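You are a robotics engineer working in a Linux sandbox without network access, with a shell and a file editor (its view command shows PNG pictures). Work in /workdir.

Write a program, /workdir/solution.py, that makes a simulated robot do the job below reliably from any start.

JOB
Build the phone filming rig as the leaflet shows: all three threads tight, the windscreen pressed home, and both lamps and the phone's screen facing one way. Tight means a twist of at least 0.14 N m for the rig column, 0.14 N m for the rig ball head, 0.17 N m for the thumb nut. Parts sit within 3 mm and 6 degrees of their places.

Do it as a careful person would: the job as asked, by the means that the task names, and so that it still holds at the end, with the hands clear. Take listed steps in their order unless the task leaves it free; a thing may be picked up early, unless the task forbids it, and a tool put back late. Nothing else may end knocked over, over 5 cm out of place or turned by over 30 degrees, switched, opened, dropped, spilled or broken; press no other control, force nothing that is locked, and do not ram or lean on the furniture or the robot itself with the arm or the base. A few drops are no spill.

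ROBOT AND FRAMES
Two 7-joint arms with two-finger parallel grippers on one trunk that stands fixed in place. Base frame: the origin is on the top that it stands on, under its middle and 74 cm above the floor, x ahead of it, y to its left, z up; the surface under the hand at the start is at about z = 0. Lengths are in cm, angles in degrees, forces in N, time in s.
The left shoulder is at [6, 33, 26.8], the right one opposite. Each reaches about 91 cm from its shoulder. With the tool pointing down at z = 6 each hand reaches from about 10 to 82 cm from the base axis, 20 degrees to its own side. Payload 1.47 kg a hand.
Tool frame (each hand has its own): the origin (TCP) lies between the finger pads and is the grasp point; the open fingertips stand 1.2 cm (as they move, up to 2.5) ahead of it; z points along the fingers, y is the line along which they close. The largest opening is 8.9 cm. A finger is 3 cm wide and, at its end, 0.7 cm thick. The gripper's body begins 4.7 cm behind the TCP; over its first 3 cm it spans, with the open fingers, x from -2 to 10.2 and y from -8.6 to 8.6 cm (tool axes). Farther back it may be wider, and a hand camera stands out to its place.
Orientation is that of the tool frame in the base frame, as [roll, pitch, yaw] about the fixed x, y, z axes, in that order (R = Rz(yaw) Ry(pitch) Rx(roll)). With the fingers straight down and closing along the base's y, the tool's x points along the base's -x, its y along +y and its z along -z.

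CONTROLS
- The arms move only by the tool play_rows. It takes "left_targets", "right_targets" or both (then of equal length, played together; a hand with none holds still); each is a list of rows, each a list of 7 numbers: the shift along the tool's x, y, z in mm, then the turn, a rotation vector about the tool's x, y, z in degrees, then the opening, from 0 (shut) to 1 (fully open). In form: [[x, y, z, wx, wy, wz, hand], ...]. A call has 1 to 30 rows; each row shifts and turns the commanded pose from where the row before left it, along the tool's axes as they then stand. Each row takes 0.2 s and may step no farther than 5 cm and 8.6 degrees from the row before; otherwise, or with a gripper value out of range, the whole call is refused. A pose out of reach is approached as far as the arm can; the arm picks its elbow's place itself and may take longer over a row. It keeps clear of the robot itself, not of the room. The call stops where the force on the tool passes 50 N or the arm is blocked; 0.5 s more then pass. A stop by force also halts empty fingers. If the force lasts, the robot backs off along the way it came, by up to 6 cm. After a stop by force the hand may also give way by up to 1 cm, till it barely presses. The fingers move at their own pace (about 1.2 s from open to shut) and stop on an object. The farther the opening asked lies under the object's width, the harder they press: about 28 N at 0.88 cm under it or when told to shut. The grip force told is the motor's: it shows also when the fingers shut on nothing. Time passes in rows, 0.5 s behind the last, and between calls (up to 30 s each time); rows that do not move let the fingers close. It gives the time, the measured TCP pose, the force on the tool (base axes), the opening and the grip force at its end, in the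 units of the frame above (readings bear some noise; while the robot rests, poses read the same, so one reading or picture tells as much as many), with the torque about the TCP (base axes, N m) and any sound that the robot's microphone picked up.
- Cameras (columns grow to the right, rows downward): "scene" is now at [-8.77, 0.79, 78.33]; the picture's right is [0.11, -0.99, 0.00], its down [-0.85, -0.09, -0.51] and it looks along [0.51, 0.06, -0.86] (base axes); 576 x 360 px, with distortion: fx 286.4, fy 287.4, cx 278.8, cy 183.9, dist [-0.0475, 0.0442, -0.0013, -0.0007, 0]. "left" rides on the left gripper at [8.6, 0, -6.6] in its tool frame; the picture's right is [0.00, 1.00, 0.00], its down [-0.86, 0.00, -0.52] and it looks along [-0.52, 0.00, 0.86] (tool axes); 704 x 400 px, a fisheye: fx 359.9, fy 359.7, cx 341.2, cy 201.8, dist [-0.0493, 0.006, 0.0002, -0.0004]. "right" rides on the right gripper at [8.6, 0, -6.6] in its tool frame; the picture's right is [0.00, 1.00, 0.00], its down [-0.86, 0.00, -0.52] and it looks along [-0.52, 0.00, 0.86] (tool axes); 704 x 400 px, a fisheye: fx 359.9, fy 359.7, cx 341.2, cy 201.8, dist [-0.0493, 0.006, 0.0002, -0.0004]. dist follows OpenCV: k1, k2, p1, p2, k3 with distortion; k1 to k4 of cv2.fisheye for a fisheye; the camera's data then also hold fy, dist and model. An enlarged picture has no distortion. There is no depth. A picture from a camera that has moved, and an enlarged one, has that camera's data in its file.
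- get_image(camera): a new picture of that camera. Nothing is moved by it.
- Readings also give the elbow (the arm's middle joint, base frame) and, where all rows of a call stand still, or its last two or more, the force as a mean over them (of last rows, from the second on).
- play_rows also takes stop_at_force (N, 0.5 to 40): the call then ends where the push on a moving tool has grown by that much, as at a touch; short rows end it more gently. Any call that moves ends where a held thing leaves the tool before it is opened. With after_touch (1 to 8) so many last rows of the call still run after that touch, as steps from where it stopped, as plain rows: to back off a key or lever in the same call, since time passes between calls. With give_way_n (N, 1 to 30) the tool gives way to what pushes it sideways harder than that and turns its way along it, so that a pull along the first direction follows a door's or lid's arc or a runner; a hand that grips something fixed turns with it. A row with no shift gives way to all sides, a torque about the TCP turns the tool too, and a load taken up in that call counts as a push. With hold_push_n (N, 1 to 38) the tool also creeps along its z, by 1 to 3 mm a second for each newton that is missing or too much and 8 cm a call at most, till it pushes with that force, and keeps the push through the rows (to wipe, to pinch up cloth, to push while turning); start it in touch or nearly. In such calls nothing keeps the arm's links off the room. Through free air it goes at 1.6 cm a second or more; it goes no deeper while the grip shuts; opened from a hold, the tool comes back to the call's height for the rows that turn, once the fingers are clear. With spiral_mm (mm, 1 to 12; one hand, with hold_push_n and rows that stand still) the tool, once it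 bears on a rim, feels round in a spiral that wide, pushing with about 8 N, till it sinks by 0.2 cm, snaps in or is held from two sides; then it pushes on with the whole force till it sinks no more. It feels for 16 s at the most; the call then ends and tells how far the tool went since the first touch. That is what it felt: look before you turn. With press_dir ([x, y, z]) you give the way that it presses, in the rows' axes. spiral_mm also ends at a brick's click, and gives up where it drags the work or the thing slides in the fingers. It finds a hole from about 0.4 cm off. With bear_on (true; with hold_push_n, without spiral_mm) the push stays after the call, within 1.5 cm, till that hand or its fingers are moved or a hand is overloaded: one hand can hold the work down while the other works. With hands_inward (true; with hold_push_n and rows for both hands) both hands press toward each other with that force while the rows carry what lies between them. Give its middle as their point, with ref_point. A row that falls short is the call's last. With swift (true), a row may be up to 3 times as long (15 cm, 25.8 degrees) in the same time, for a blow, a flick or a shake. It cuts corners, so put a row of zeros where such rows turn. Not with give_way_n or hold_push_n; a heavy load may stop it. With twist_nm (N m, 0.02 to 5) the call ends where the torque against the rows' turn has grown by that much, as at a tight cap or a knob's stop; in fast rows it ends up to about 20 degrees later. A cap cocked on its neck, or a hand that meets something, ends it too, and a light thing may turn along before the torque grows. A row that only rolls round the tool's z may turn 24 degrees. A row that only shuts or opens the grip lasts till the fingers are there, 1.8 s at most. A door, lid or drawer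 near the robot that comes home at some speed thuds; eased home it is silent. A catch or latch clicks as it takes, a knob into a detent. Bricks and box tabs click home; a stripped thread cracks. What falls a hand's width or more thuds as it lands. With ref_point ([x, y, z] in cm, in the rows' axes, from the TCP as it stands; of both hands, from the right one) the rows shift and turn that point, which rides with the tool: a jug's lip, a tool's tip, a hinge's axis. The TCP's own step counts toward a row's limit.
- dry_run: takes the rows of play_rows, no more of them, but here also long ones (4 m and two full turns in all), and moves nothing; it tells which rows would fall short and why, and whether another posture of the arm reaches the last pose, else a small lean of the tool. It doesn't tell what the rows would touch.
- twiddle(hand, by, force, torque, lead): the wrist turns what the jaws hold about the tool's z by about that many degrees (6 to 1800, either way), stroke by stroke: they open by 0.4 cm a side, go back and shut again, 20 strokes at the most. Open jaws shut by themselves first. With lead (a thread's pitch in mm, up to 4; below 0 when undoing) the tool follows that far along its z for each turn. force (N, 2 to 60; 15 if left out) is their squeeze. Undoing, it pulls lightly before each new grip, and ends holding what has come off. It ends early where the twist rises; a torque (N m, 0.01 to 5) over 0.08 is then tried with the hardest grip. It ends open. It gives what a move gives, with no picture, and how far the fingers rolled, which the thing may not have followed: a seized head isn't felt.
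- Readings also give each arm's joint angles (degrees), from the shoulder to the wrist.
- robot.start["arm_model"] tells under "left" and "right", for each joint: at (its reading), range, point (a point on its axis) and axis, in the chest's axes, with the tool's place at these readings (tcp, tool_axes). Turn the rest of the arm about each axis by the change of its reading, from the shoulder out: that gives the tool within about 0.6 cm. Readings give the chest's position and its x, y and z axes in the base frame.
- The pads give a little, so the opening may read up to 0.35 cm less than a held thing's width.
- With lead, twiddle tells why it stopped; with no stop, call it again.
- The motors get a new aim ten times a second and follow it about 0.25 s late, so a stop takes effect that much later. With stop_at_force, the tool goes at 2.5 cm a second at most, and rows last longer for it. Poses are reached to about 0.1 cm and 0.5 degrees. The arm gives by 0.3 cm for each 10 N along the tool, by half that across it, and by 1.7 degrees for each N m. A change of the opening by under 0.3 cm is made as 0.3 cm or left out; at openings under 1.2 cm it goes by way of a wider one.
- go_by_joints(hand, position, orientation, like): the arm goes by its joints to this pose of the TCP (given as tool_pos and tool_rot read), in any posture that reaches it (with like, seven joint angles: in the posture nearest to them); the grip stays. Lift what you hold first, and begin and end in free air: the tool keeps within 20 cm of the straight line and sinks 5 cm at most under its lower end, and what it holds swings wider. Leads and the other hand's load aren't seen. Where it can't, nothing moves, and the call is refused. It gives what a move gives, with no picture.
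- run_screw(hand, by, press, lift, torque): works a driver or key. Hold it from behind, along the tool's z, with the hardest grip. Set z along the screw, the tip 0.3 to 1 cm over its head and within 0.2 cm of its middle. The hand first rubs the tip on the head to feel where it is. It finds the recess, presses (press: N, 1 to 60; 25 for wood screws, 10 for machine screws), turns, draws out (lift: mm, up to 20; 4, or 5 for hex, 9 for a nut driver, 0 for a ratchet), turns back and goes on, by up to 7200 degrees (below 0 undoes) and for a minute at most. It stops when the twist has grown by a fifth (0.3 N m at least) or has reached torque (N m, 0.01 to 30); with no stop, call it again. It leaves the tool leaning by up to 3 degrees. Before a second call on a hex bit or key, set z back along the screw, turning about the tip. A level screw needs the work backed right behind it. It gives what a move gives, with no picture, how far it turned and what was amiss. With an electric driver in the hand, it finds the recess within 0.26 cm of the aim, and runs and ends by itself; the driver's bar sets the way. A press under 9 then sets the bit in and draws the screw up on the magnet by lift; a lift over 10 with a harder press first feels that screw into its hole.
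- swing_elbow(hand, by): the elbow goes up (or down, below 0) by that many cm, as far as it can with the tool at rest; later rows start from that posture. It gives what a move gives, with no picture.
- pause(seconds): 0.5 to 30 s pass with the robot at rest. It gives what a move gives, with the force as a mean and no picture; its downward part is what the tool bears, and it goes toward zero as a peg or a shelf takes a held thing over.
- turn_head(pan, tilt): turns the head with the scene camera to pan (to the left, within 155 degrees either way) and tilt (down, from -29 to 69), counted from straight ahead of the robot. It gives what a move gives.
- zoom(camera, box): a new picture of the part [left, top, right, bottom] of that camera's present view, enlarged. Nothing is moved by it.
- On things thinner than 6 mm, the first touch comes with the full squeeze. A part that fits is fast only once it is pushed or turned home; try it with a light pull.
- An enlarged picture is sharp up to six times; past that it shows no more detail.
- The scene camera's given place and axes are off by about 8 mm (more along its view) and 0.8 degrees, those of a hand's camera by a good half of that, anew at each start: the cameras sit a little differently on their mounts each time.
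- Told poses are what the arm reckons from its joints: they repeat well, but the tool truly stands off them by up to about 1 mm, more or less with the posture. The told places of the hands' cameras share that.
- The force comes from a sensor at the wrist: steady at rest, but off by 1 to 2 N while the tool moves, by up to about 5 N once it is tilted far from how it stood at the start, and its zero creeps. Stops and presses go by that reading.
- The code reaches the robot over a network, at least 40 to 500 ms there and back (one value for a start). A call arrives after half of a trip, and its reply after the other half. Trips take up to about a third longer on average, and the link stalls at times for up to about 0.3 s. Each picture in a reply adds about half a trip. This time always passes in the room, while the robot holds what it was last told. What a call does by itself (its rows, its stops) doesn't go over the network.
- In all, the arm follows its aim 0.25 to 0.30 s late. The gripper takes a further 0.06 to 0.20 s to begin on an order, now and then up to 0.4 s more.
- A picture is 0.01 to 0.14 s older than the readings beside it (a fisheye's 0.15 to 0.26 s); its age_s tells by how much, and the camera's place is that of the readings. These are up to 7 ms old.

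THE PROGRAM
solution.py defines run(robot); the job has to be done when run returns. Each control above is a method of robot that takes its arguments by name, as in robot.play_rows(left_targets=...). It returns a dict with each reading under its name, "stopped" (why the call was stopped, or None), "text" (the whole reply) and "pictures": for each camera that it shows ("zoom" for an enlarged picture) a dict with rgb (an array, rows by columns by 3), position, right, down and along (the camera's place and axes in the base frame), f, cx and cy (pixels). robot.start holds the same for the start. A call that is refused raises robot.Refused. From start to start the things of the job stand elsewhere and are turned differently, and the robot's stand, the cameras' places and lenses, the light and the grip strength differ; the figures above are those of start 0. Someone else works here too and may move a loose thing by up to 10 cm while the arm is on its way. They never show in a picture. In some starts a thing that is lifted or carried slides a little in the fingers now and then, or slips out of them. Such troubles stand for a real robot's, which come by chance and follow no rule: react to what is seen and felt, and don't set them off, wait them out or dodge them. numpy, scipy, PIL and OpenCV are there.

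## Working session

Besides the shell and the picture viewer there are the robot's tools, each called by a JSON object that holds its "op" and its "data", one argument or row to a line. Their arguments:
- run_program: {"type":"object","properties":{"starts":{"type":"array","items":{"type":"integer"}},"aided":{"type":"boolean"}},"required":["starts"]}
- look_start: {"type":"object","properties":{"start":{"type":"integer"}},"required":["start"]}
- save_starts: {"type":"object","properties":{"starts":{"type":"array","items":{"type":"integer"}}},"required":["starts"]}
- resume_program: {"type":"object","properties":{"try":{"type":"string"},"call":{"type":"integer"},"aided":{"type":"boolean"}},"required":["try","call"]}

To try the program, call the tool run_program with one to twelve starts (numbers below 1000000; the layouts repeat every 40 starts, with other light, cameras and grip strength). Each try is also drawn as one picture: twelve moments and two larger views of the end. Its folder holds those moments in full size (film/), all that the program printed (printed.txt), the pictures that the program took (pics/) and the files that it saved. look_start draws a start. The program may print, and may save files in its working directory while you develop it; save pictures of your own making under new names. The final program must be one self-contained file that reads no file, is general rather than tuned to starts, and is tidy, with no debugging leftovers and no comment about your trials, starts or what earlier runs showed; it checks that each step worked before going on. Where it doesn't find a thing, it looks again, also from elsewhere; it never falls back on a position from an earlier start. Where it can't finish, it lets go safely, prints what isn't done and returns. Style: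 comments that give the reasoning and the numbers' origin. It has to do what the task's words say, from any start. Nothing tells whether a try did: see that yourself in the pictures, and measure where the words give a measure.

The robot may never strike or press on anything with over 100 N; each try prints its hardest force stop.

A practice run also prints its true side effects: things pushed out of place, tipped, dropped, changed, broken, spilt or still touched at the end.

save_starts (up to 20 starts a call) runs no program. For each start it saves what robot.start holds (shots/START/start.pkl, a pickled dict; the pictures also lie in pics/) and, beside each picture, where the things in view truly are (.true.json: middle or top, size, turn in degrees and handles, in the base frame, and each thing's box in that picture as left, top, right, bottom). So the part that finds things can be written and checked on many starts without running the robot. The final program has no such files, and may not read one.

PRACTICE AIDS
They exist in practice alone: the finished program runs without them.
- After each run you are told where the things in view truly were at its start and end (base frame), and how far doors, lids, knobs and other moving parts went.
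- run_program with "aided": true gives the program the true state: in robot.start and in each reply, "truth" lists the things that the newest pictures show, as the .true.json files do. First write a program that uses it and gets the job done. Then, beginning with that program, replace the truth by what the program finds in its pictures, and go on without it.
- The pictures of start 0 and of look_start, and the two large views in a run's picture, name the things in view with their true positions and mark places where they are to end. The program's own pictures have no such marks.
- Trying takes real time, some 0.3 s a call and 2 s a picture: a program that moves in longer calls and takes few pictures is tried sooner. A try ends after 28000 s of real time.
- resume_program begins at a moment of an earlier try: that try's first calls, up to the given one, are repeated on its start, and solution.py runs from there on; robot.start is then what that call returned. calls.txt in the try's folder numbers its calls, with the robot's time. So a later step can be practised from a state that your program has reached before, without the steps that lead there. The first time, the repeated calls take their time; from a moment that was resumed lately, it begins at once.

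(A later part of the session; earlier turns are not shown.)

```bash
cd /workdir && cat src/00_head.py src/30_arm.py
```

```text
"""Builds the phone filming rig of the leaflet.

Every part has a small solid model.  The hand cameras are calibrated on the rig's base, the parts are
found by matching the models' outlines, and each part is measured again just before it is gripped,
in the fingers above its place, and once it has been let go.  Lengths are in cm, angles in degrees.
"""
import collections
import contextlib
import functools
import itertools
import math

import cv2
import numpy as np
from scipy.optimize import least_squares
from scipy.spatial import ConvexHull
from scipy.spatial.transform import Rotation

UP = np.array([0.0, 0.0, 1.0])


# ---------------------------------------------------------------- poses, as 4 x 4 matrices

def pose(p=(0, 0, 0), R=None):
    T = np.eye(4)
    T[:3, 3] = p
    if R is not None:
        T[:3, :3] = R
    return T


def shift(x=0.0, y=0.0, z=0.0):
    return pose((x, y, z))


def turn(axis, degrees):
    """A turn about 'x', 'y', 'z' or a vector."""
    a = np.eye(3)["xyz".index(axis)] if isinstance(axis, str) else unit(axis)
    return pose(R=Rotation.from_rotvec(a * degrees, degrees=True).as_matrix())


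def inv(T):
    return pose(-T[:3, :3].T @ T[:3, 3], T[:3, :3].T)


def apply(T, points):
    return np.asarray(points, float) @ T[:3, :3].T + T[:3, 3]


def unit(v):
    v = np.asarray(v, float)
    return v / np.maximum(np.linalg.norm(v, axis=-1, keepdims=True), 1e-12)


def twist_pose(v):
    """The pose for a shift and a rotation vector (radians)."""
    return pose(v[:3], Rotation.from_rotvec(v[3:]).as_matrix())


def pose_twist(T):
    return np.concatenate([T[:3, 3], Rotation.from_matrix(T[:3, :3]).as_rotvec()])


def apart(A, B):
    """Distance and angle between two poses."""
    v = pose_twist(inv(A) @ B)
    return np.linalg.norm(v[:3]), math.degrees(np.linalg.norm(v[3:]))


def lean(T):
    """Angle between a pose's z axis and the vertical."""
    return math.degrees(math.acos(np.clip(T[2, 2], -1, 1)))


def heading(v):
    return math.degrees(math.atan2(v[1], v[0]))


def wrap(degrees, period=360.0):
    return (degrees + period / 2) % period - period / 2


def upright(T):
    """The pose turned the shortest way, about its origin, till its z axis is vertical."""
    axis = np.cross(T[:3, 2], UP)
    if np.linalg.norm(axis) < 1e-9:
        axis = T[:3, 0]
    return pose(T[:3, 3], turn(axis, lean(T))[:3, :3] @ T[:3, :3])


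# Fingers down and closing along y, with the hand's camera on the +x side.
DOWN = turn("x", 180)


# ---------------------------------------------------------------- the arms

FULL_WIDTH = 8.9
ROW_UNITS = np.repeat([10, 180 / np.pi], 3)  # rows are in mm and degrees
PARKED = np.radians([-50, -40, 0, 110, 0, 70, 0])
CAMERA = pose((8.65, 0, -6.62), turn("y", -31.15)[:3, :3] @ turn("z", 90)[:3, :3])  # in the tool's frame
# The post that carries the head, as balls (x, y, z, radius): foot, bracket and pole.
POST = np.array([[0, 0, 3, 6], [0, 0, 10, 7]] + [[-1, 0, z, 3.5] for z in range(18, 84, 6)], float)


class Trouble(Exception):
    """A step did not work out.  It may be tried again, after a look round the point `where`."""

    def __init__(self, what, where=None):
        super().__init__(what)
        self.where = where


class NoWay(Trouble):
    """The arm can't get to a pose."""


def fingertip(width):
    """How far the fingertips stand ahead of the TCP: they swing on links 5.47 cm long."""
    return math.sqrt(5.47 ** 2 - (3.5 - (FULL_WIDTH - width) / 2) ** 2) - 3.0


def gripper_boxes(width):
    """The gripper as boxes (low and high corner) in the tool's frame.  The first four are the fingers."""
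    tip, y = fingertip(width), width / 2
    finger = [[(-1.6, y, tip - 4), (1.6, y + 0.7, tip)], [(-1.6, y, tip - 4.2), (1.6, y + 1.35, tip - 0.9)],
              [(-1.4, y, tip - 6), (1.4, y + 2.2, tip - 3.8)], [(-0.7, y, -8.6), (0.7, 0.4 * width + 5.2, -3.2)]]
    sides = [b for lo, hi in finger for b in ([lo, hi], [(lo[0], -hi[1], lo[2]), (hi[0], -lo[1], hi[2])])]
    body = [[(-2.7, -5.1, -9), (2.9, 5.1, -4.6)], [(-3.8, -5.3, -18), (3.8, 5.3, -9)],
            [(-5.7, -2, -12), (-3, 2, -8.2)], [(7.2, -1.4, -10), (11, 1.4, -6.4)], [(3, -0.6, -13), (8, 0.6, -8.5)]]
    return np.array(sides + body, float)


def gripper_body(T, width):
    """The fingers, a little enlarged, for what they hide in a picture."""
    grown = gripper_boxes(width)[:9] + [[-0.08] * 3, [0.08] * 3]
    return Body(Shape(*[("gripper", box(*b.T)) for b in grown]), T)


def box_distance(points, boxes):
    """Signed distances, points by boxes."""
    d = np.maximum(boxes[:, 0] - points[:, None], points[:, None] - boxes[:, 1])
    return np.linalg.norm(np.maximum(d, 0), axis=2) + np.minimum(d.max(2), 0)


def box_floor(T, boxes):
    """The height of each box's lowest corner."""
    return T[2, 3] + np.minimum(boxes[:, 0] * T[2, :3], boxes[:, 1] * T[2, :3]).sum(1)


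class Arm:
    """One arm's kinematics, from the model that the robot tells.  Joint angles are in radians here."""

    def __init__(self, start, side):
        model, chest = start["arm_model"][side], pose(start["chest position"], np.array(start["chest axes"]).T)
        self.zero, (self.low, self.high) = np.radians(model["at"]), np.radians(model["range"]).T
        self.points, self.axes = apply(chest, model["point"]), unit(model["axis"]) @ chest[:3, :3].T
        self.tool = chest @ pose(model["tcp"], Rotation.from_matrix(np.array(model["tool_axes"]).T).as_matrix())
        self.cross = np.array([np.cross(np.eye(3), a) for a in self.axes])
        self.shoulder = self.points[0]
        self.roll_sense = np.sign(self.axes[6] @ self.tool[:3, 2])  # the last joint's, about the tool's z

    def forward(self, q):
        """For rows of joint angles: the tool's poses, and a point on and the direction of each axis."""
        R, t = np.tile(np.eye(3), (len(q), 1, 1)), np.zeros((len(q), 3))
        points, axes = np.empty((2, len(q), 7, 3))
        for j, K in enumerate(self.cross):
            points[:, j], axes[:, j] = R @ self.points[j] + t, R @ self.axes[j]
            d = (q[:, j] - self.zero[j])[:, None, None]
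            R = R @ (np.eye(3) + np.sin(d) * K + (1 - np.cos(d)) * (K @ K))
            t = points[:, j] - R @ self.points[j]
        T = np.tile(np.eye(4), (len(q), 1, 1))
        T[:, :3, :3], T[:, :3, 3] = R, t
        return T @ self.tool, points, axes

    def descend(self, goals, q, steps=30):
        """Damped least squares from these postures, with the elbow drawn upward; also which arrived."""
        low, high = self.low + 0.08, self.high - 0.08
        low[3] = 0.5  # not quite stretched
        for i in range(steps):
            T, points, axes = self.forward(q)
            error = np.hstack([(goals[:, :3, 3] - T[:, :3, 3]) / 30,
                               Rotation.from_matrix(goals[:, :3, :3] @ T[:, :3, :3].transpose(0, 2, 1)).as_rotvec()])
            J = np.concatenate([np.cross(axes, T[:, None, :3, 3] - points) / 30, axes], 2).transpose(0, 2, 1)
            pull = -q * [0, 0, 0.3, 0, 0.03, 0, 0] * (i < steps - 6)
            solved = np.linalg.solve(J @ J.transpose(0, 2, 1) + 1e-3 * np.eye(6), error[..., None] - J @ pull[..., None])
            d = (J.transpose(0, 2, 1) @ solved)[..., 0] + pull
            q = np.clip(q + d * np.minimum(1, 0.5 / abs(d).max(1, keepdims=True).clip(1e-9)), low, high)
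        return q, np.linalg.norm(error, axis=1) < 2e-3

    def strain(self, q):
        """Grows as a posture nears a joint's limit, a stretched or folded arm, or a hanging elbow."""
        room = np.minimum(q - self.low, self.high - q)
        return ((np.maximum(0.6 - room, 0) ** 2).sum(-1) * 6 + 3 * np.maximum(0.9 - q[..., 3], 0) ** 2
                + abs(q[..., 2]) + 0.15 * abs(q[..., 4]) + 0.05 * abs(q[..., 6]))

    def solve(self, goals, near=None):
        """The best posture for each pose, and its strain (inf where the pose is out of reach)."""
        goals = np.array(goals)
        wrists = [(0, 70)] if (goals[:, 2, 2] < -0.9).all() else [(0, 70), (80, 60), (-80, 60), (0, -10)]
        seeds = np.radians([[0, -10, 0, 100, a, b, c] for a, b in wrists for c in (-120, 0, 120)])
        q = np.tile(seeds, (len(goals), 1, 1))
        to_wrist = goals[:, :3, 3] - 22 * goals[:, :3, 2] - self.shoulder
        q[..., 0] = (np.arctan2(to_wrist[:, 1], to_wrist[:, 0]) * self.axes[0, 2])[:, None]
        q, arrived = self.descend(np.repeat(goals, len(seeds), 0), q.reshape(-1, 7))
        cost = np.where(arrived, self.strain(q), np.inf)
        if near is not None:
            cost = cost + 0.1 * abs(q - near).max(1)
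        best = cost.reshape(len(goals), -1).argmin(1) + len(seeds) * np.arange(len(goals))
        return q[best], cost[best]

    def balls(self, q):
        """The arm as balls (x, y, z, radius): 4 for its foot, 4 upper arm, 5 forearm, 3 wrist."""
        T, points, axes = (a[0] for a in self.forward(q[None]))
        shoulder, elbow, wrist = points[1], points[3], points[5]
        flange = T[:3, 3] - 19 * T[:3, 2]
        bend = wrist + axes[4] * ((elbow - wrist) @ axes[4])  # the forearm is cranked at the elbow
        return np.array([[*shoulder[:2], z, r] for z, r in ((0, 6.5), (8, 5.5), (16, 6), (26, 8))]
                        + [[*(shoulder + (elbow - shoulder) * s), 7.5] for s in (0.25, 0.5, 0.75, 1)]
                        + [[*(bend + (wrist - bend) * s), r] for s, r in ((0, 7), (0.25, 6), (0.5, 5.5), (0.75, 6), (1, 6.5))]
                        + [[*flange, 4.5], [*(flange - 6 * T[:3, 2]), 5], [*((flange + wrist) / 2), 5]])


def ball_gap(a, b):
    return (np.linalg.norm(a[:, None, :3] - b[:, :3], axis=2) - a[:, None, 3] - b[:, 3]).min()


class Room:
    """What a hand has to keep clear of: points on the things, balls for the rest of the robot, and a floor."""

    def __init__(self, bodies, balls, floor):
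        self.clouds = [(b.middle(), b.shape.radius, b.cloud()) for b in bodies]
        self.balls, self.floor = balls, floor

    def near(self, centre, radius):
        found = [c for m, r, c in self.clouds if np.linalg.norm(m - centre) < r + radius]
        points = np.concatenate(found) if found else np.empty((0, 3))
        return points[((points - centre) ** 2).sum(1) < radius ** 2]

    def box_gap(self, T, boxes, limit=5.0):
        """Least distance from boxes in the frame T to the things and the robot, up to a limit."""
        lo, hi = boxes[:, 0].min(0), boxes[:, 1].max(0)
        back = inv(T)
        points = apply(back, self.near(apply(T, (lo + hi) / 2), np.linalg.norm(hi - lo) / 2 + limit))
        points = points[((points > lo - limit) & (points < hi + limit)).all(1)]
        gap = (box_distance(apply(back, self.balls[:, :3]), boxes).min(1) - self.balls[:, 3]).min()
        return min(limit, gap, box_distance(points, boxes).min() if len(points) else limit)

    def hand_gap(self, T, width):
        """The gripper's clearance.  Only the fingers may come close to the table."""
        boxes = gripper_boxes(width)
        return min(self.box_gap(T, boxes), box_floor(T, boxes[4:]).min())

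    def load_gap(self, body):
        return self.box_gap(body.T, np.array([[c.min(0), c.max(0)] for c in body.shape.corners]))

    def arm_gap(self, arm, q, T, width):
        """The arm's clearance from the things, the table, the rest of the robot and itself."""
        balls = arm.balls(q)
        own = box_distance(apply(inv(T), balls[:8, :3]), gripper_boxes(width)).min(1) - balls[:8, 3]
        gap = min(ball_gap(balls[4:], self.balls), ball_gap(balls[11:], balls[:5]) + 1, own.min(),
                  (balls[4:, 2] - balls[4:, 3]).min())
        for *centre, radius in balls[4:]:
            points = self.near(np.array(centre), radius + 5)
            if len(points):
                gap = min(gap, np.linalg.norm(points - centre, axis=1).min() - radius)
        return gap


class Hand:
    """One arm with its gripper and camera."""

    def __init__(self, job, side):
        self.job, self.side, self.arm = job, side, Arm(job.robot.start, side)
        self.opening = 1.0
        self.held = None  # the part in the fingers
        self.hold = None  # its pose in the tool's frame
        self.grip = self.origin = None  # how and where it was taken
        self.depth_error = None  # what the camera gets wrong about its distance
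        self.table_colour = None
        self.mount = np.eye(4)  # how the camera truly sits against its told pose
        self.lens = job.robot.start["pictures"][side]
        # The tool's pose is followed row by row and renewed with each picture, since a picture's
        # told pose is steadier than the readings.  `bias` is what the readings differ from it by.
        self.bias = np.zeros(3)
        self.T = self.told()

    def reading(self, name):
        return self.job.readings[f"{self.side}_{name}"]

    def told(self):
        return pose(self.bias + self.reading("tool_pos"),
                    Rotation.from_euler("xyz", self.reading("tool_rot"), degrees=True).as_matrix())

    @property
    def q(self):
        return np.radians(self.reading("joint angles"))

    @property
    def width(self):
        return self.reading("width")

    @property
    def force(self):
        return np.array(self.reading("ft_force"))

    def room(self, without=(), planning=False):
        """All that this hand has to avoid.  A plan counts on the other arm being parked by then."""
        other = self.job.other(self)
        q = PARKED if planning else other.q
        T = other.arm.forward(q[None])[0][0]
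        hand = [[*apply(T, p), r] for p, r in (((0, 0, -2), 7), ((0, 0, -9), 11))]
        bodies = [b for b in self.job.bodies() if b is not self.held and b not in without]
        return Room(bodies, np.concatenate([POST, other.arm.balls(q), hand]), self.job.floor)

    def command(self, name, expected=None, **arguments):
        """Calls a control that moves the tool, and keeps track of the tool and its load."""
        reply = self.job.call(name, **arguments)
        self.T = self.told()
        if expected is not None and not reply["stopped"]:
            distance, angle = apart(self.T, expected)
            if distance < 0.25 and angle < 0.6:
                self.T = expected
        if self.held:
            self.held.T = self.T @ self.hold
            if reply["stopped"]:
                self.rest()  # lets the fingers close, should they be empty now
            if not self.grip.holds(self.width):
                part, self.held = self.held, None
                part.lost = True
                raise Trouble(f"the {part.name} slipped out of the fingers", part.middle())
        return reply

    # -- straight moves

    def play(self, rows, **options):
        """Plays rows, thirty to a call, and gives the last reply."""
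        for i in range(0, len(rows), 30):
            chunk, expected = np.array(rows[i:i + 30], float), self.T
            for row in chunk:
                expected = expected @ twist_pose(row / ROW_UNITS)
            options[self.side + "_targets"] = [row + [self.opening] for row in chunk.tolist()]
            reply = self.command("play_rows", None if "hold_push_n" in options else expected, **options)
            if reply["stopped"]:
                break
        return reply

    def rows_to(self, goal, step):
        """Rows of at most `step` cm along a straight line, with a gentle beginning and end."""
        distance, angle = apart(self.T, goal)
        n = max(1, math.ceil(max(distance / step, angle / 7.0)))
        shares = np.ones(n) if n < 3 or step < 1 else np.concatenate([[0.35, 0.7], np.ones(n - 2), [0.65, 0.3]])
        whole = pose_twist(inv(self.T) @ goal)
        poses = [twist_pose(whole * s) for s in np.concatenate([[0], np.cumsum(shares) / shares.sum()])]
        return [pose_twist(inv(a) @ b) * ROW_UNITS for a, b in zip(poses, poses[1:])]

    def slide(self, goal, step=2.0, **options):
        """Moves straight to a pose; whether it went all the way."""
        return not self.play(self.rows_to(goal, step), **options)["stopped"]

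    def go(self, goal, step=2.0):
        if not self.slide(goal, step):
            raise Trouble("the arm was stopped on its way")

    def set_width(self, width):
        self.opening = float(np.clip(width / FULL_WIDTH, 0, 1))
        self.play(np.zeros((1, 6)))

    def rest(self, seconds=0.5):
        """Waits, and gives the mean force."""
        self.job.call("pause", seconds=seconds)
        return self.force

    # -- long moves

    def gap_at(self, room, q, T=None):
        T = self.arm.forward(q[None])[0][0] if T is None else T
        width = max(self.width, self.opening * FULL_WIDTH)
        gaps = [room.hand_gap(T, width), room.arm_gap(self.arm, q, T, width), T[2, 3] - 3 - room.floor]
        if self.held:
            load = Body(self.held.shape, T @ self.hold)
            gaps += [room.load_gap(load), apply(load.T, load.shape.all_corners)[:, 2].min()]
        return min(gaps)

    def leg_is_free(self, room, a, b, margin):
        """Whether the straight way in joint space keeps a margin, or as much of it as its ends allow."""
        n = int(abs((b - a) * [70, 70, 50, 60, 35, 35, 18]).sum() / min(margin + 1, 4)) + 2  # cm for a radian
        ends = [self.gap_at(room, q) if np.array_equal(q, end) else margin for q, end in zip((a, b), room.ends)]
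        for s in np.random.default_rng(0).permutation(np.arange(1, n + 1) / n):
            wanted = min(margin, ends[0] - 0.3 + s * n * 0.3, ends[1] - 0.3 + (1 - s) * n * 0.3)
            if self.gap_at(room, a + (b - a) * s) < wanted:
                return False
        return True

    def routes(self, start, goal):
        """Lists of postures from start to goal, the short ones first: direct, or by way of higher ones."""
        def ways_out(q):
            T = self.arm.forward(q[None])[0][0]
            aside = [shift(z=z - T[2, 3]) @ T for z in (24, 31, 38, 46) if z > T[2, 3] + 3] + [T @ shift(z=-8)]
            found, arrived = self.arm.descend(np.array(aside), np.tile(q, (len(aside), 1)))
            tucked = np.array([q[0], -0.7, 0, 1.7, 0, 0.85, q[6]])  # tool down, close in and about 50 cm up
            return [[q], [q, tucked]] + [[q, via] + more for via in found[arrived] for more in ([], [tucked])]

        found = [out + back[::-1] for out, back in itertools.product(ways_out(start), ways_out(goal))]
        return sorted(found, key=lambda r: sum(0.8 + abs(b - a).max() for a, b in zip(r, r[1:])))

    def travel(self, goal, q=None):
        """Goes to a pose by the joints, around whatever is in the way."""
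        if q is None:
            (q,), (strain,) = self.arm.solve([goal], self.q)
            if not np.isfinite(strain):
                raise NoWay("a pose is out of reach")
        room, refused = self.room(), set()
        if self.gap_at(room, q) < 0.3:
            raise NoWay("a pose is too close to something")

        @functools.cache
        def free(a, b, margin):
            return self.leg_is_free(room, np.array(a), np.array(b), margin)

        for _ in range(4):
            room.ends = self.q, q
            routes = [list(itertools.pairwise(map(tuple, r))) for r in self.routes(self.q, q)]
            route = next((r for margin in (3.0, 1.5, 0.7) for r in routes
                          if all(leg not in refused and free(*leg, margin) for leg in r)), None)
            if route is None:
                break
            for leg in route:
                if not self._leg(*np.array(leg), goal if leg is route[-1] else None):
                    refused.update([leg, (tuple(self.q), leg[1])])
                    break
            else:
                return
        raise NoWay("there is no free way for the arm")

    def go_to_first(self, poses):
        """Travels to the first of these poses that can be reached with room to spare; whether there was one."""
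        room = self.room()
        for T, q, strain in zip(poses, *self.arm.solve(poses, self.q)):
            if strain < 4 and self.gap_at(room, q) > 1.5:
                try:
                    self.travel(T, q)
                    return True
                except NoWay:
                    pass
        return False

    def _leg(self, a, b, goal):
        """One straight way in joint space, in pieces short enough that the robot takes no other."""
        n = int(abs((b - a) / [1.2, 1.2, 1.2, 1.4, 1.4, 1.4, 7]).max()) + 1
        for i in range(1, n + 1):
            q = a + (b - a) * i / n
            T = goal if i == n and goal is not None else self.arm.forward(q[None])[0][0]
            try:
                reply = self.command("go_by_joints", hand=self.side, position=(T[:3, 3] - self.bias).tolist(),
                                     orientation=Rotation.from_matrix(T[:3, :3]).as_euler("xyz", degrees=True).tolist(),
                                     like=np.degrees(q).tolist())
            except self.job.robot.Refused:
                return False
            if reply["stopped"]:
                raise Trouble("the arm was stopped on its way: " + reply["stopped"])
        return True

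    def park(self):
        """Draws the arm in, high and turned to its own side, out of the other's way."""
        if abs(self.q - PARKED)[:6].max() > 0.2:
            q = np.append(PARKED[:6], np.clip(self.q[6], -1.5, 1.5))
            self.travel(self.arm.forward(q[None])[0][0], q)

    # -- pictures

    def look(self, points, margin=1.0):
        """An enlarged picture that takes in these points and `margin` cm around them."""
        c = apply(inv(self.T @ CAMERA @ self.mount), np.atleast_2d(points))
        angle = np.arctan2(np.hypot(c[:, 0], c[:, 1]), c[:, 2])
        bent = angle * (1 + self.lens["dist"][0] * angle ** 2)  # the fisheye's leading term
        uv = unit(c[:, :2]) * bent[:, None] * self.lens["f"] + [self.lens["cx"], self.lens["cy"]]
        pad = margin * self.lens["f"] / np.linalg.norm(c, axis=1).min()
        return self.zoom((uv.min(0) + uv.max(0)) / 2, (uv.max(0) - uv.min(0)).max() / 2 + pad)

    def zoom(self, centre, half):
        """The enlarged picture is always a square, also where the box has to be cut to fit the view."""
        size = np.array(self.lens["rgb"].shape[1::-1], float)
        half = float(np.clip(half, size[0] / 12, 0.38 * size[0]))
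        centre = np.clip(centre, [half, 20], size - [half, 20])
        reach = np.array([half, min(half, centre[1], size[1] - centre[1])])
        self.rest()  # the picture is up to a quarter of a second old
        picture = self.job.call("zoom", camera=self.side, box=np.concatenate([centre - reach, centre + reach]).tolist())
        view = View(picture["pictures"]["zoom"], self.mount)
        self.T = view.told @ inv(CAMERA)
        self.bias += 0.3 * (self.T - self.told())[:3, 3]
        if self.held:
            self.held.T = self.T @ self.hold
        view.gripper = gripper_body(self.T, self.width)
        return view

    def look_down(self, eyes):
        """A wide picture straight down from the first of these places that the camera can reach, or None.

        Comes with the robot's balls, which hide some of the table in it.
        """
        self.job.other(self).park()
        poses = [pose(eye) @ turn("z", heading(eye - self.arm.shoulder) + swing - 90) @ DOWN @ inv(CAMERA)
                 for eye in np.array(eyes, float) for swing in (0, 60, -60)]
        if not self.go_to_first(poses):
            return None
        view = self.zoom([self.lens["cx"], self.lens["cy"]], 250)
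        return view, np.concatenate([POST] + [hand.arm.balls(hand.q)[:13] for hand in self.job.hands])
```

```bash
cd /workdir && cat src/45_grips.py src/50_plan.py src/70_job.py
```

```text
# ---------------------------------------------------------------- where to grip, and with which hand

class Grip:
    """A way to hold a part: the tool's pose in the part's frame, and the part's width there."""

    def __init__(self, T, width, cost, soft):
        self.T, self.width, self.cost, self.soft = T, width, cost, soft
        self.open = min(width + (1.2 if width < 1 else 1.8), FULL_WIDTH)  # on the way there and back

    def holds(self, width):
        """Whether jaws that shut to this width have the part.  Foam squashes to about half."""
        least = 0.3 * self.width if self.soft else max(0.5 * self.width, self.width - 0.8)
        return least < width < self.width + 0.5


# Where the jaws can close on a part: a point that the pads are to cover, the axis of closing, the
# width there, how far the fingertips may reach past the point, and a cost for the poorer ones.
HANDLES = {
    "column": [((0, 0, 4.6), "y", 2.4, 1.2, 0)],
    "ball head": [((0, 0, 5.75), "y", 3.95, 1.5, 0)],
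    "bar": [((0, 0, 0.8), "y", 2.8, 0.5, 0), ((-2.5, 0, 0.8), "y", 2.8, 0.5, 1), ((2.5, 0, 0.8), "y", 2.8, 0.5, 1)],
    "nut": [((0, 0, 1.45), "y", 2.4, 0.8, 0)],
    "lamp": [((0, 0.1, 5.2), "x", 5.8, 1.0, 0), ((0, 0.1, 5.2), "y", 2.2, 1.0, 0.5)],
    "cradle": [((0, 0.69, 5.8), "y", 0.42, 1.0, 0), ((0, 0.1, 5.2), "x", 8.1, 1.0, 3)],
    "microphone": [((0, 0, 6.0), "y", 1.9, 1.2, 0)],
    "windscreen": [((0, 0, 2.6), "y", 3.4, 1.0, 0)],
    "phone": [((0, 0, 13.0), "y", 0.86, 1.2, 0)],
    "filter": [((0, 0, 5.6), "y", 0.3, 0.6, 0)],
}
ROUND = ("column", "ball head", "nut", "windscreen")
# The turns about its z axis after which a part is the same again.
SPINS = {**{kind: range(0, 360, 30) for kind in ROUND}, "microphone": (0, 90, 180, 270), "bar": (0, 180),
         "filter": (0, 180), "lamp": (0,), "cradle": (0,), "phone": (0,)}


class Part(Body):
    def __init__(self, name):
        self.name, self.kind = name, "filter" if "filter" in name else name.rstrip(" 12")
        super().__init__(SHAPES[name.rstrip(" 12")], np.eye(4))
        self.spins = [turn("z", a) for a in SPINS.get(self.kind, (0,))]
        self.rests = rests(self.shape, self.spins)
        self.lost = True  # whether it has to be looked for
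        self.on = None  # the part of the rig that carries it
        self.failed = []  # the moves that did not work out

    def stack(self):
        """The parts from the bottom up to this one."""
        return (self.on.stack() if self.on else []) + [self]

    @property
    def fitted(self):
        return self.stack()[0].kind == "base"


def grips_for(part, T):
    """The grips that a part offers at the pose T: jaws level, and the tool at most 65 degrees from vertical."""
    grips = []
    spins = part.spins
    if part.kind in ROUND and abs(T[2, 2]) < 0.7:
        spins = [turn("z", heading(T[2, :2]))]  # it lies: the one spin that makes its y axis level
    for (point, axis, width, depth, cost), spin in itertools.product(HANDLES[part.kind], spins):
        for sign in (1, -1) if len(spins) == 1 else (1,):
            closing = sign * (T @ spin)[:3, "xy".index(axis)]
            if abs(closing[2]) > 0.26:
                continue
            down = unit(closing * closing[2] - UP)
            level = pose(apply(T @ spin, point), np.column_stack([np.cross(closing, down), closing, down]))
            for tilt in (0, -25, 25, -35, 35, -45, 45, -55, 55, -65, 65):
                tool = level @ turn("y", tilt) @ shift(z=depth - fingertip(width))
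                # The fingers stay 1.5 mm off the table, as long as enough of the pads still covers the point.
                back = max(0.15 - box_floor(tool, gripper_boxes(width)[:2]).min(), 0) / -tool[2, 2]
                if back < depth + 0.1:
                    grips.append(Grip(inv(T) @ tool @ shift(z=-back), width, cost, part.kind == "windscreen"))
    return grips


def retreat(part, grip):
    """How far the tool has to back along its z axis till the open fingers are clear of the part."""
    c = apply(inv(grip.T), part.shape.cloud())
    between = (abs(c[:, 0]) < 2.2) & (abs(c[:, 1]) < grip.open / 2 + 2)
    return fingertip(grip.open) - c[between, 2].min() + 1.0


class Move:
    """A plan: one hand takes a part by a grip and brings it to a goal."""

    def __init__(self, part, hand, grip, goal, cost, q):
        self.part, self.hand, self.grip, self.goal, self.cost, self.q = part, hand, grip, goal, cost, q


def stances(hand, room, poses, grips):
    """What it costs a hand to hold a part at each pose by the grip beside it, and the arm's postures."""
    cost, q = np.full(len(grips), np.inf), np.zeros((len(grips), 7))
    for i, (T, grip) in enumerate(zip(poses, grips)):
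        tool = T @ grip.T
        if tool[2, 2] > -0.4 or box_floor(tool, gripper_boxes(grip.width)[:4]).min() < 0.1:
            continue
        wide, narrow = room.hand_gap(tool, grip.open), room.hand_gap(tool, grip.width)
        if wide > 0.15 and narrow > 0.15:
            gap = min(wide, room.hand_gap(tool @ shift(z=-3), grip.open), room.hand_gap(tool @ shift(z=-7), grip.open))
            if gap > 0.15:
                cost[i] = 2 * max(1 - gap / 2.5, 0) ** 2
    good = np.nonzero(np.isfinite(cost))[0]
    if len(good):
        q[good], strain = hand.arm.solve([poses[i] @ grips[i].T for i in good])
        cost[good] += strain
    return cost, q


def plan_move(job, part, goals, upright_tool=False):
    """The easiest move that brings the part to one of the goals, which differ only in yaw; or None."""
    grips = [g for g in grips_for(part, part.T) if (goals[0] @ g.T)[2, 2] < (-0.995 if upright_tool else -0.4)]
    options = []
    for hand in job.hands:
        room = hand.room(without=[part], planning=True)
        take, q_take = stances(hand, room, [part.T] * len(grips), grips)
        for i, grip in enumerate(grips):  # what has failed is tried again only when little else is left
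            take[i] += 1.5 * sum(m.hand is hand and apart(m.grip.T, grip.T)[1] < 20 for m in part.failed)
        best = [i for i in np.argsort(take)[:max(8, 72 // len(goals))] if np.isfinite(take[i])]
        pairs = list(itertools.product(best, goals))
        give, q_give = stances(hand, room, [T for _, T in pairs], [grips[i] for i, _ in pairs])
        for (i, goal), cost, q in zip(pairs, give, q_give):
            tilts = (part.T @ grips[i].T)[2, 2] + (goal @ grips[i].T)[2, 2] + 2
            total = take[i] + cost + grips[i].cost + 2 * tilts + 0.1 * abs(q - q_take[i]).max()
            if np.isfinite(total):
                options.append((Move(part, hand, grips[i], goal, total, (q_take[i], q)), room))
    for move, room in sorted(options, key=lambda o: o[0].cost):
        if all(room.arm_gap(move.hand.arm, q, T @ move.grip.T, move.grip.open) > 1.0
               for q, T in zip(move.q, (part.T, move.goal))):
            return move
    return None


# ---------------------------------------------------------------- the order of work

# The leaflet's steps: a part, the part that takes it, its seat there, and how far above that seat
# the two first meet.  Seen from the front, the white lamp and the phone are on the left.
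Step = collections.namedtuple("Step", "part on seat entry")
STEPS = (
    Step("column", "base", shift(z=2.0), 0.76),
    Step("ball head", "column", shift(z=6.0), 0.76),
    Step("bar", "ball head", shift(z=6.15), 1.75),
    Step("nut", "ball head", shift(z=7.35), 0.59),
    *[Step(name, "bar", shift(x, 0, 1.2), 1.2) for name, x in zip(("lamp 1", "cradle", "microphone", "lamp 2"), PEGS)],
    Step("windscreen", "microphone", shift(z=4.5), 3.1),
    Step("white filter", "lamp 1", shift(0, -1.2, 2.0), 4.7),
    Step("phone", "cradle", shift(z=2.2), 4.8),
    Step("orange filter", "lamp 2", shift(0, -1.2, 2.0), 4.7),
)


def place_of(job, step):
    """Where a step's part belongs.  The bar may point any way, and sets the way for the rest."""
    T = job.parts[step.on].T @ step.seat
    return shift(*T[:3, 3]) @ turn("z", job.bar_yaw) if step.part == "bar" else T


@contextlib.contextmanager
def imagined(poses):
    """Lets a plan be made as if some parts were at these poses."""
    real = {part: part.T for part in poses}
    try:
        for part, T in poses.items():
            part.T = T
        yield
    finally:
        for part, T in real.items():
            part.T = T


def rig_before(job, last=None):
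    """The poses that the parts still to be fitted before a step will have by then."""
    poses = {}
    for step in itertools.takewhile(lambda s: s is not last, STEPS):
        if not job.parts[step.part].fitted:
            with imagined(poses):
                place = place_of(job, step)
            poses[job.parts[step.part]] = place
    return poses


def plan_step(job, step, upright_tool=True):
    """The move that will fit a step's part when its turn has come, or None."""
    part = job.parts[step.part]
    with imagined(rig_before(job, step)):
        return plan_move(job, part, [upright(place_of(job, step)) @ spin for spin in part.spins], upright_tool)


def choose_bar_yaw(job):
    """The rig is to face as the leaflet does, unless the hands could then not bring the rack's things to it."""
    lamps = [job.parts[name] for name in ("lamp 1", "lamp 2")]
    for swing in (0, 25, -25, 50, -50, 90, 0):
        job.bar_yaw = heading(job.fixed[0].T[:3, 0]) + swing
        if all(plan_step(job, step) for step in STEPS if step.part in RACK):
            break
    if not any(lamp.lost for lamp in lamps):  # each lamp goes to the nearer end
        lamps[0].T, lamps[1].T = sorted((lamp.T for lamp in lamps), key=lambda T: T[:, 3] @ turn("z", job.bar_yaw)[:, 0])


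def free_spots(job, part, count=12):
    """Spots on the table with room for a hand all round, also when the rig is finished; the best first."""
    things = [b for b in job.bodies() if b is not part] + [Body(p.shape, T) for p, T in rig_before(job).items()]
    cells = ((np.concatenate([b.cloud() for b in things])[:, :2] - GRID[0, 0]) / CELL).round().astype(int)
    free = job.table.astype(np.uint8)
    free[tuple(cells[((cells >= 0) & (cells < free.shape)).all(1)].T)] = 0
    clearance = cv2.distanceTransform(free, cv2.DIST_L2, 5) * CELL
    # An arm works best from 30 to 55 cm off its shoulder, and 12 cm of room suit any grip.
    reach = np.min([abs(np.linalg.norm(GRID - hand.arm.shoulder[:2], axis=2) - 42) for hand in job.hands], 0)
    cost = (0.3 * np.maximum(12 - clearance, 0) + 0.15 * np.maximum(reach - 12, 0) + 0.15 * np.maximum(20 - GRID[..., 0], 0)
            + 0.02 * sum(np.linalg.norm(GRID - body.middle()[:2], axis=2) for body in (part, job.parts["base"])))
    cost[clearance < 5.5] = np.inf
    for _ in range(count):
        spot = GRID[np.unravel_index(cost.argmin(), cost.shape)]
        if np.isfinite(cost.min()):
            yield shift(*spot)
        cost[np.linalg.norm(GRID - spot, axis=2) < 9] = np.inf


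def plan_shift(job, part, then):
    """A move that stands the part on a free spot, such that `then` finds a plan afterwards; or None."""
    room, found = job.hands[0].room(without=[part], planning=True), []
    for spot in free_spots(job, part):
        goals = [T for T in (spot @ turn("z", a) for a in range(0, 360, 30)) if room.load_gap(Body(part.shape, T)) > 2]
        move = plan_move(job, part, goals) if goals else None
        if move:
            with imagined({part: move.goal}):
                after = then()
            if after:
                found.append((move.cost + after.cost + 0.2 * len(found), move))
                if found[-1][0] < 4 or len(found) == 4:  # easy enough, or the best of a few
                    break
    return min(found, key=lambda f: f[0])[1] if found else None


def plan_preparation(job, step):
    """The next move that is needed before the step's part can be fitted from straight above, or None.

    A part that lies, or that the rig will overhang, is stood on a free spot.  If a neighbour leaves
    no room for the fingers, that one is moved first.
    """
    part = job.parts[step.part]
    if part.name in RACK or part.lost or plan_step(job, step):
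        return None

    def shift_part():
        return plan_shift(job, part, lambda: plan_step(job, step))

    move = shift_part()
    loose = [p for p in job.parts.values() if not (p.fitted or p.lost or p is part or p.name in RACK)]
    for other in sorted(loose, key=lambda p: np.linalg.norm(p.middle() - part.middle()))[:3]:
        if not move:
            with imagined({other: shift(z=-100)}):
                helps = plan_step(job, step) or shift_part()
            move = helps and plan_shift(job, other, lambda: plan_step(job, step) or shift_part())
    return move


# ---------------------------------------------------------------- the job

ATTEMPTS = 6  # for each step


class Job:
    """The robot and all that is known of the table."""

    def __init__(self, robot):
        self.robot, self.readings = robot, robot.start
        self.parts = {name: Part(name) for name in ["base"] + [step.part for step in STEPS]}
        self.fixed = []  # the leaflet, the rack and the partition
        self.table = None  # which points of the grid are on the table
        self.floor = 0  # the height under which things may stand that are not known yet
        self.calibrated = False
        self.bar_yaw = 0
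        self.snapped = False  # whether the microphone has heard a snap
        self.move = None  # the move that is under way
        self.done = []
        self.hands = [Hand(self, side) for side in ("left", "right")]

    def call(self, name, **arguments):
        reply = getattr(self.robot, name)(**arguments)
        if "left_tool_pos" in reply:
            self.readings = reply
        self.snapped |= any(line.startswith("heard") and "snap" in line for line in reply["text"].splitlines())
        return reply

    def other(self, hand):
        return self.hands[hand is self.hands[0]]

    def bodies(self):
        return [part for part in self.parts.values() if not part.lost] + self.fixed


def prepare(job, step):
    """Stands parts on free spots till nothing keeps the step's part from being fitted."""
    for _ in range(4):
        job.move = plan_preparation(job, step)
        if not job.move:
            return
        note("SHIFT", job.move.part.name, job.move.hand.side, job.move.cost, job.move.goal[:2, 3])
        take(job, job.move)
        put_down(job, job.move.hand, job.move.goal)


def fit_part(job, step):
    part = job.parts[step.part]
    if part.lost:
        raise Trouble(f"the {part.name} can't be found", job.parts["base"].middle())
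    # The bar will overhang some of the table, so what is in its way is moved before it goes on.
    for later in STEPS[len(job.done) + 1:] if part.kind == "bar" else []:
        prepare(job, later)
    prepare(job, step)
    job.move = plan_step(job, step) or (part.name not in THREADS and plan_step(job, step, upright_tool=False))
    if not job.move:
        raise Trouble(f"no hand can bring the {part.name} to its place", part.middle())
    hand = job.move.hand
    note("FIT", part.name, hand.side, job.move.cost, job.move.grip.width, np.degrees(job.move.q).round())
    take(job, job.move)
    goal = line_up(job, step, job.move)
    fasten = screw_on if part.name in THREADS else press_on if part.kind == "windscreen" else set_in
    fasten(job, step, hand, goal)
    part.T = place_of(job, step)
    if part.kind == "nut":
        find_bar_again(job, hand)
    check_rest(job, hand, part)
    part.on = job.parts[step.on]


def free_hand(job, hand):
    """Puts back what the hand holds, and gets the fingers clear."""
    if hand.held:
        part = hand.held
        if not hand.slide(shift(z=3) @ hand.T, 0.4, stop_at_force=8):  # it is caught, so it won't fall
            open_hand(hand)
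            draw_back(hand, part)
        elif part.name in RACK and lean(hand.origin) < 10:
            depth = EMPTY_RACK.all_corners[:, 2].max() - hand.origin[2, 3]
            hand.travel(shift(z=depth + 2) @ hand.origin @ inv(hand.hold))
            check_hold(job, hand)
            lower_in(job, hand, hand.origin, depth)
            open_hand(hand)
            part.T = hand.origin
            draw_back(hand, part)
        else:
            put_down(job, hand, hand.origin)
    elif hand.gap_at(hand.room(), hand.q) < 2:
        hand.set_width(hand.width + 1)
        hand.slide(hand.T @ shift(z=-7), 0.7, stop_at_force=10)


def recover(job, trouble):
    """Frees the hands and looks at what has changed."""
    if job.move:
        job.move.part.failed.append(job.move)
    for _ in range(3):
        try:
            for hand in job.hands:
                free_hand(job, hand)
            if trouble.where is not None:
                look_again(job, trouble.where)
            return
        except Trouble as more:
            print(f"While recovering: {more}.")
            trouble.where = trouble.where if more.where is None else more.where


def carry_out(job, step):
    """Does one step, in several attempts if need be; whether it is done."""
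    for _ in range(ATTEMPTS):
        try:
            fit_part(job, step)
            return True
        except Trouble as trouble:
            print(f"Fitting the {step.part}: {trouble}.")
            recover(job, trouble)
            # A thread that has caught can't be taken off again by a mere lift.
            if job.parts[step.part].fitted or any(hand.held for hand in job.hands):
                break
    return False


def let_go_safely(hand):
    """Lowers whatever is still held till it bears, opens, and draws the arm in."""
    with contextlib.suppress(Trouble):
        if hand.held:
            hand.slide(shift(z=-corners(hand.held)[:, 2].min() - 1) @ hand.T, 0.2, stop_at_force=4)
            part = hand.held
            open_hand(hand)
            draw_back(hand, part)
        hand.park()


def build(job):
    for step in STEPS[len(job.done):]:
        checkpoint(job, step.part)
        if not carry_out(job, step):
            return
        job.done.append(step.part)


def run(robot):
    job = Job(robot)
    try:
        survey(job)
        choose_bar_yaw(job)
        build(job)
    except Trouble as trouble:
        print(f"Stopped: {trouble}.")
    for hand in job.hands:
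        let_go_safely(hand)
    left = [step.part for step in STEPS[len(job.done):]]
    print("Not done: " + ", ".join(left) + "." if left else "The rig is built.")
```

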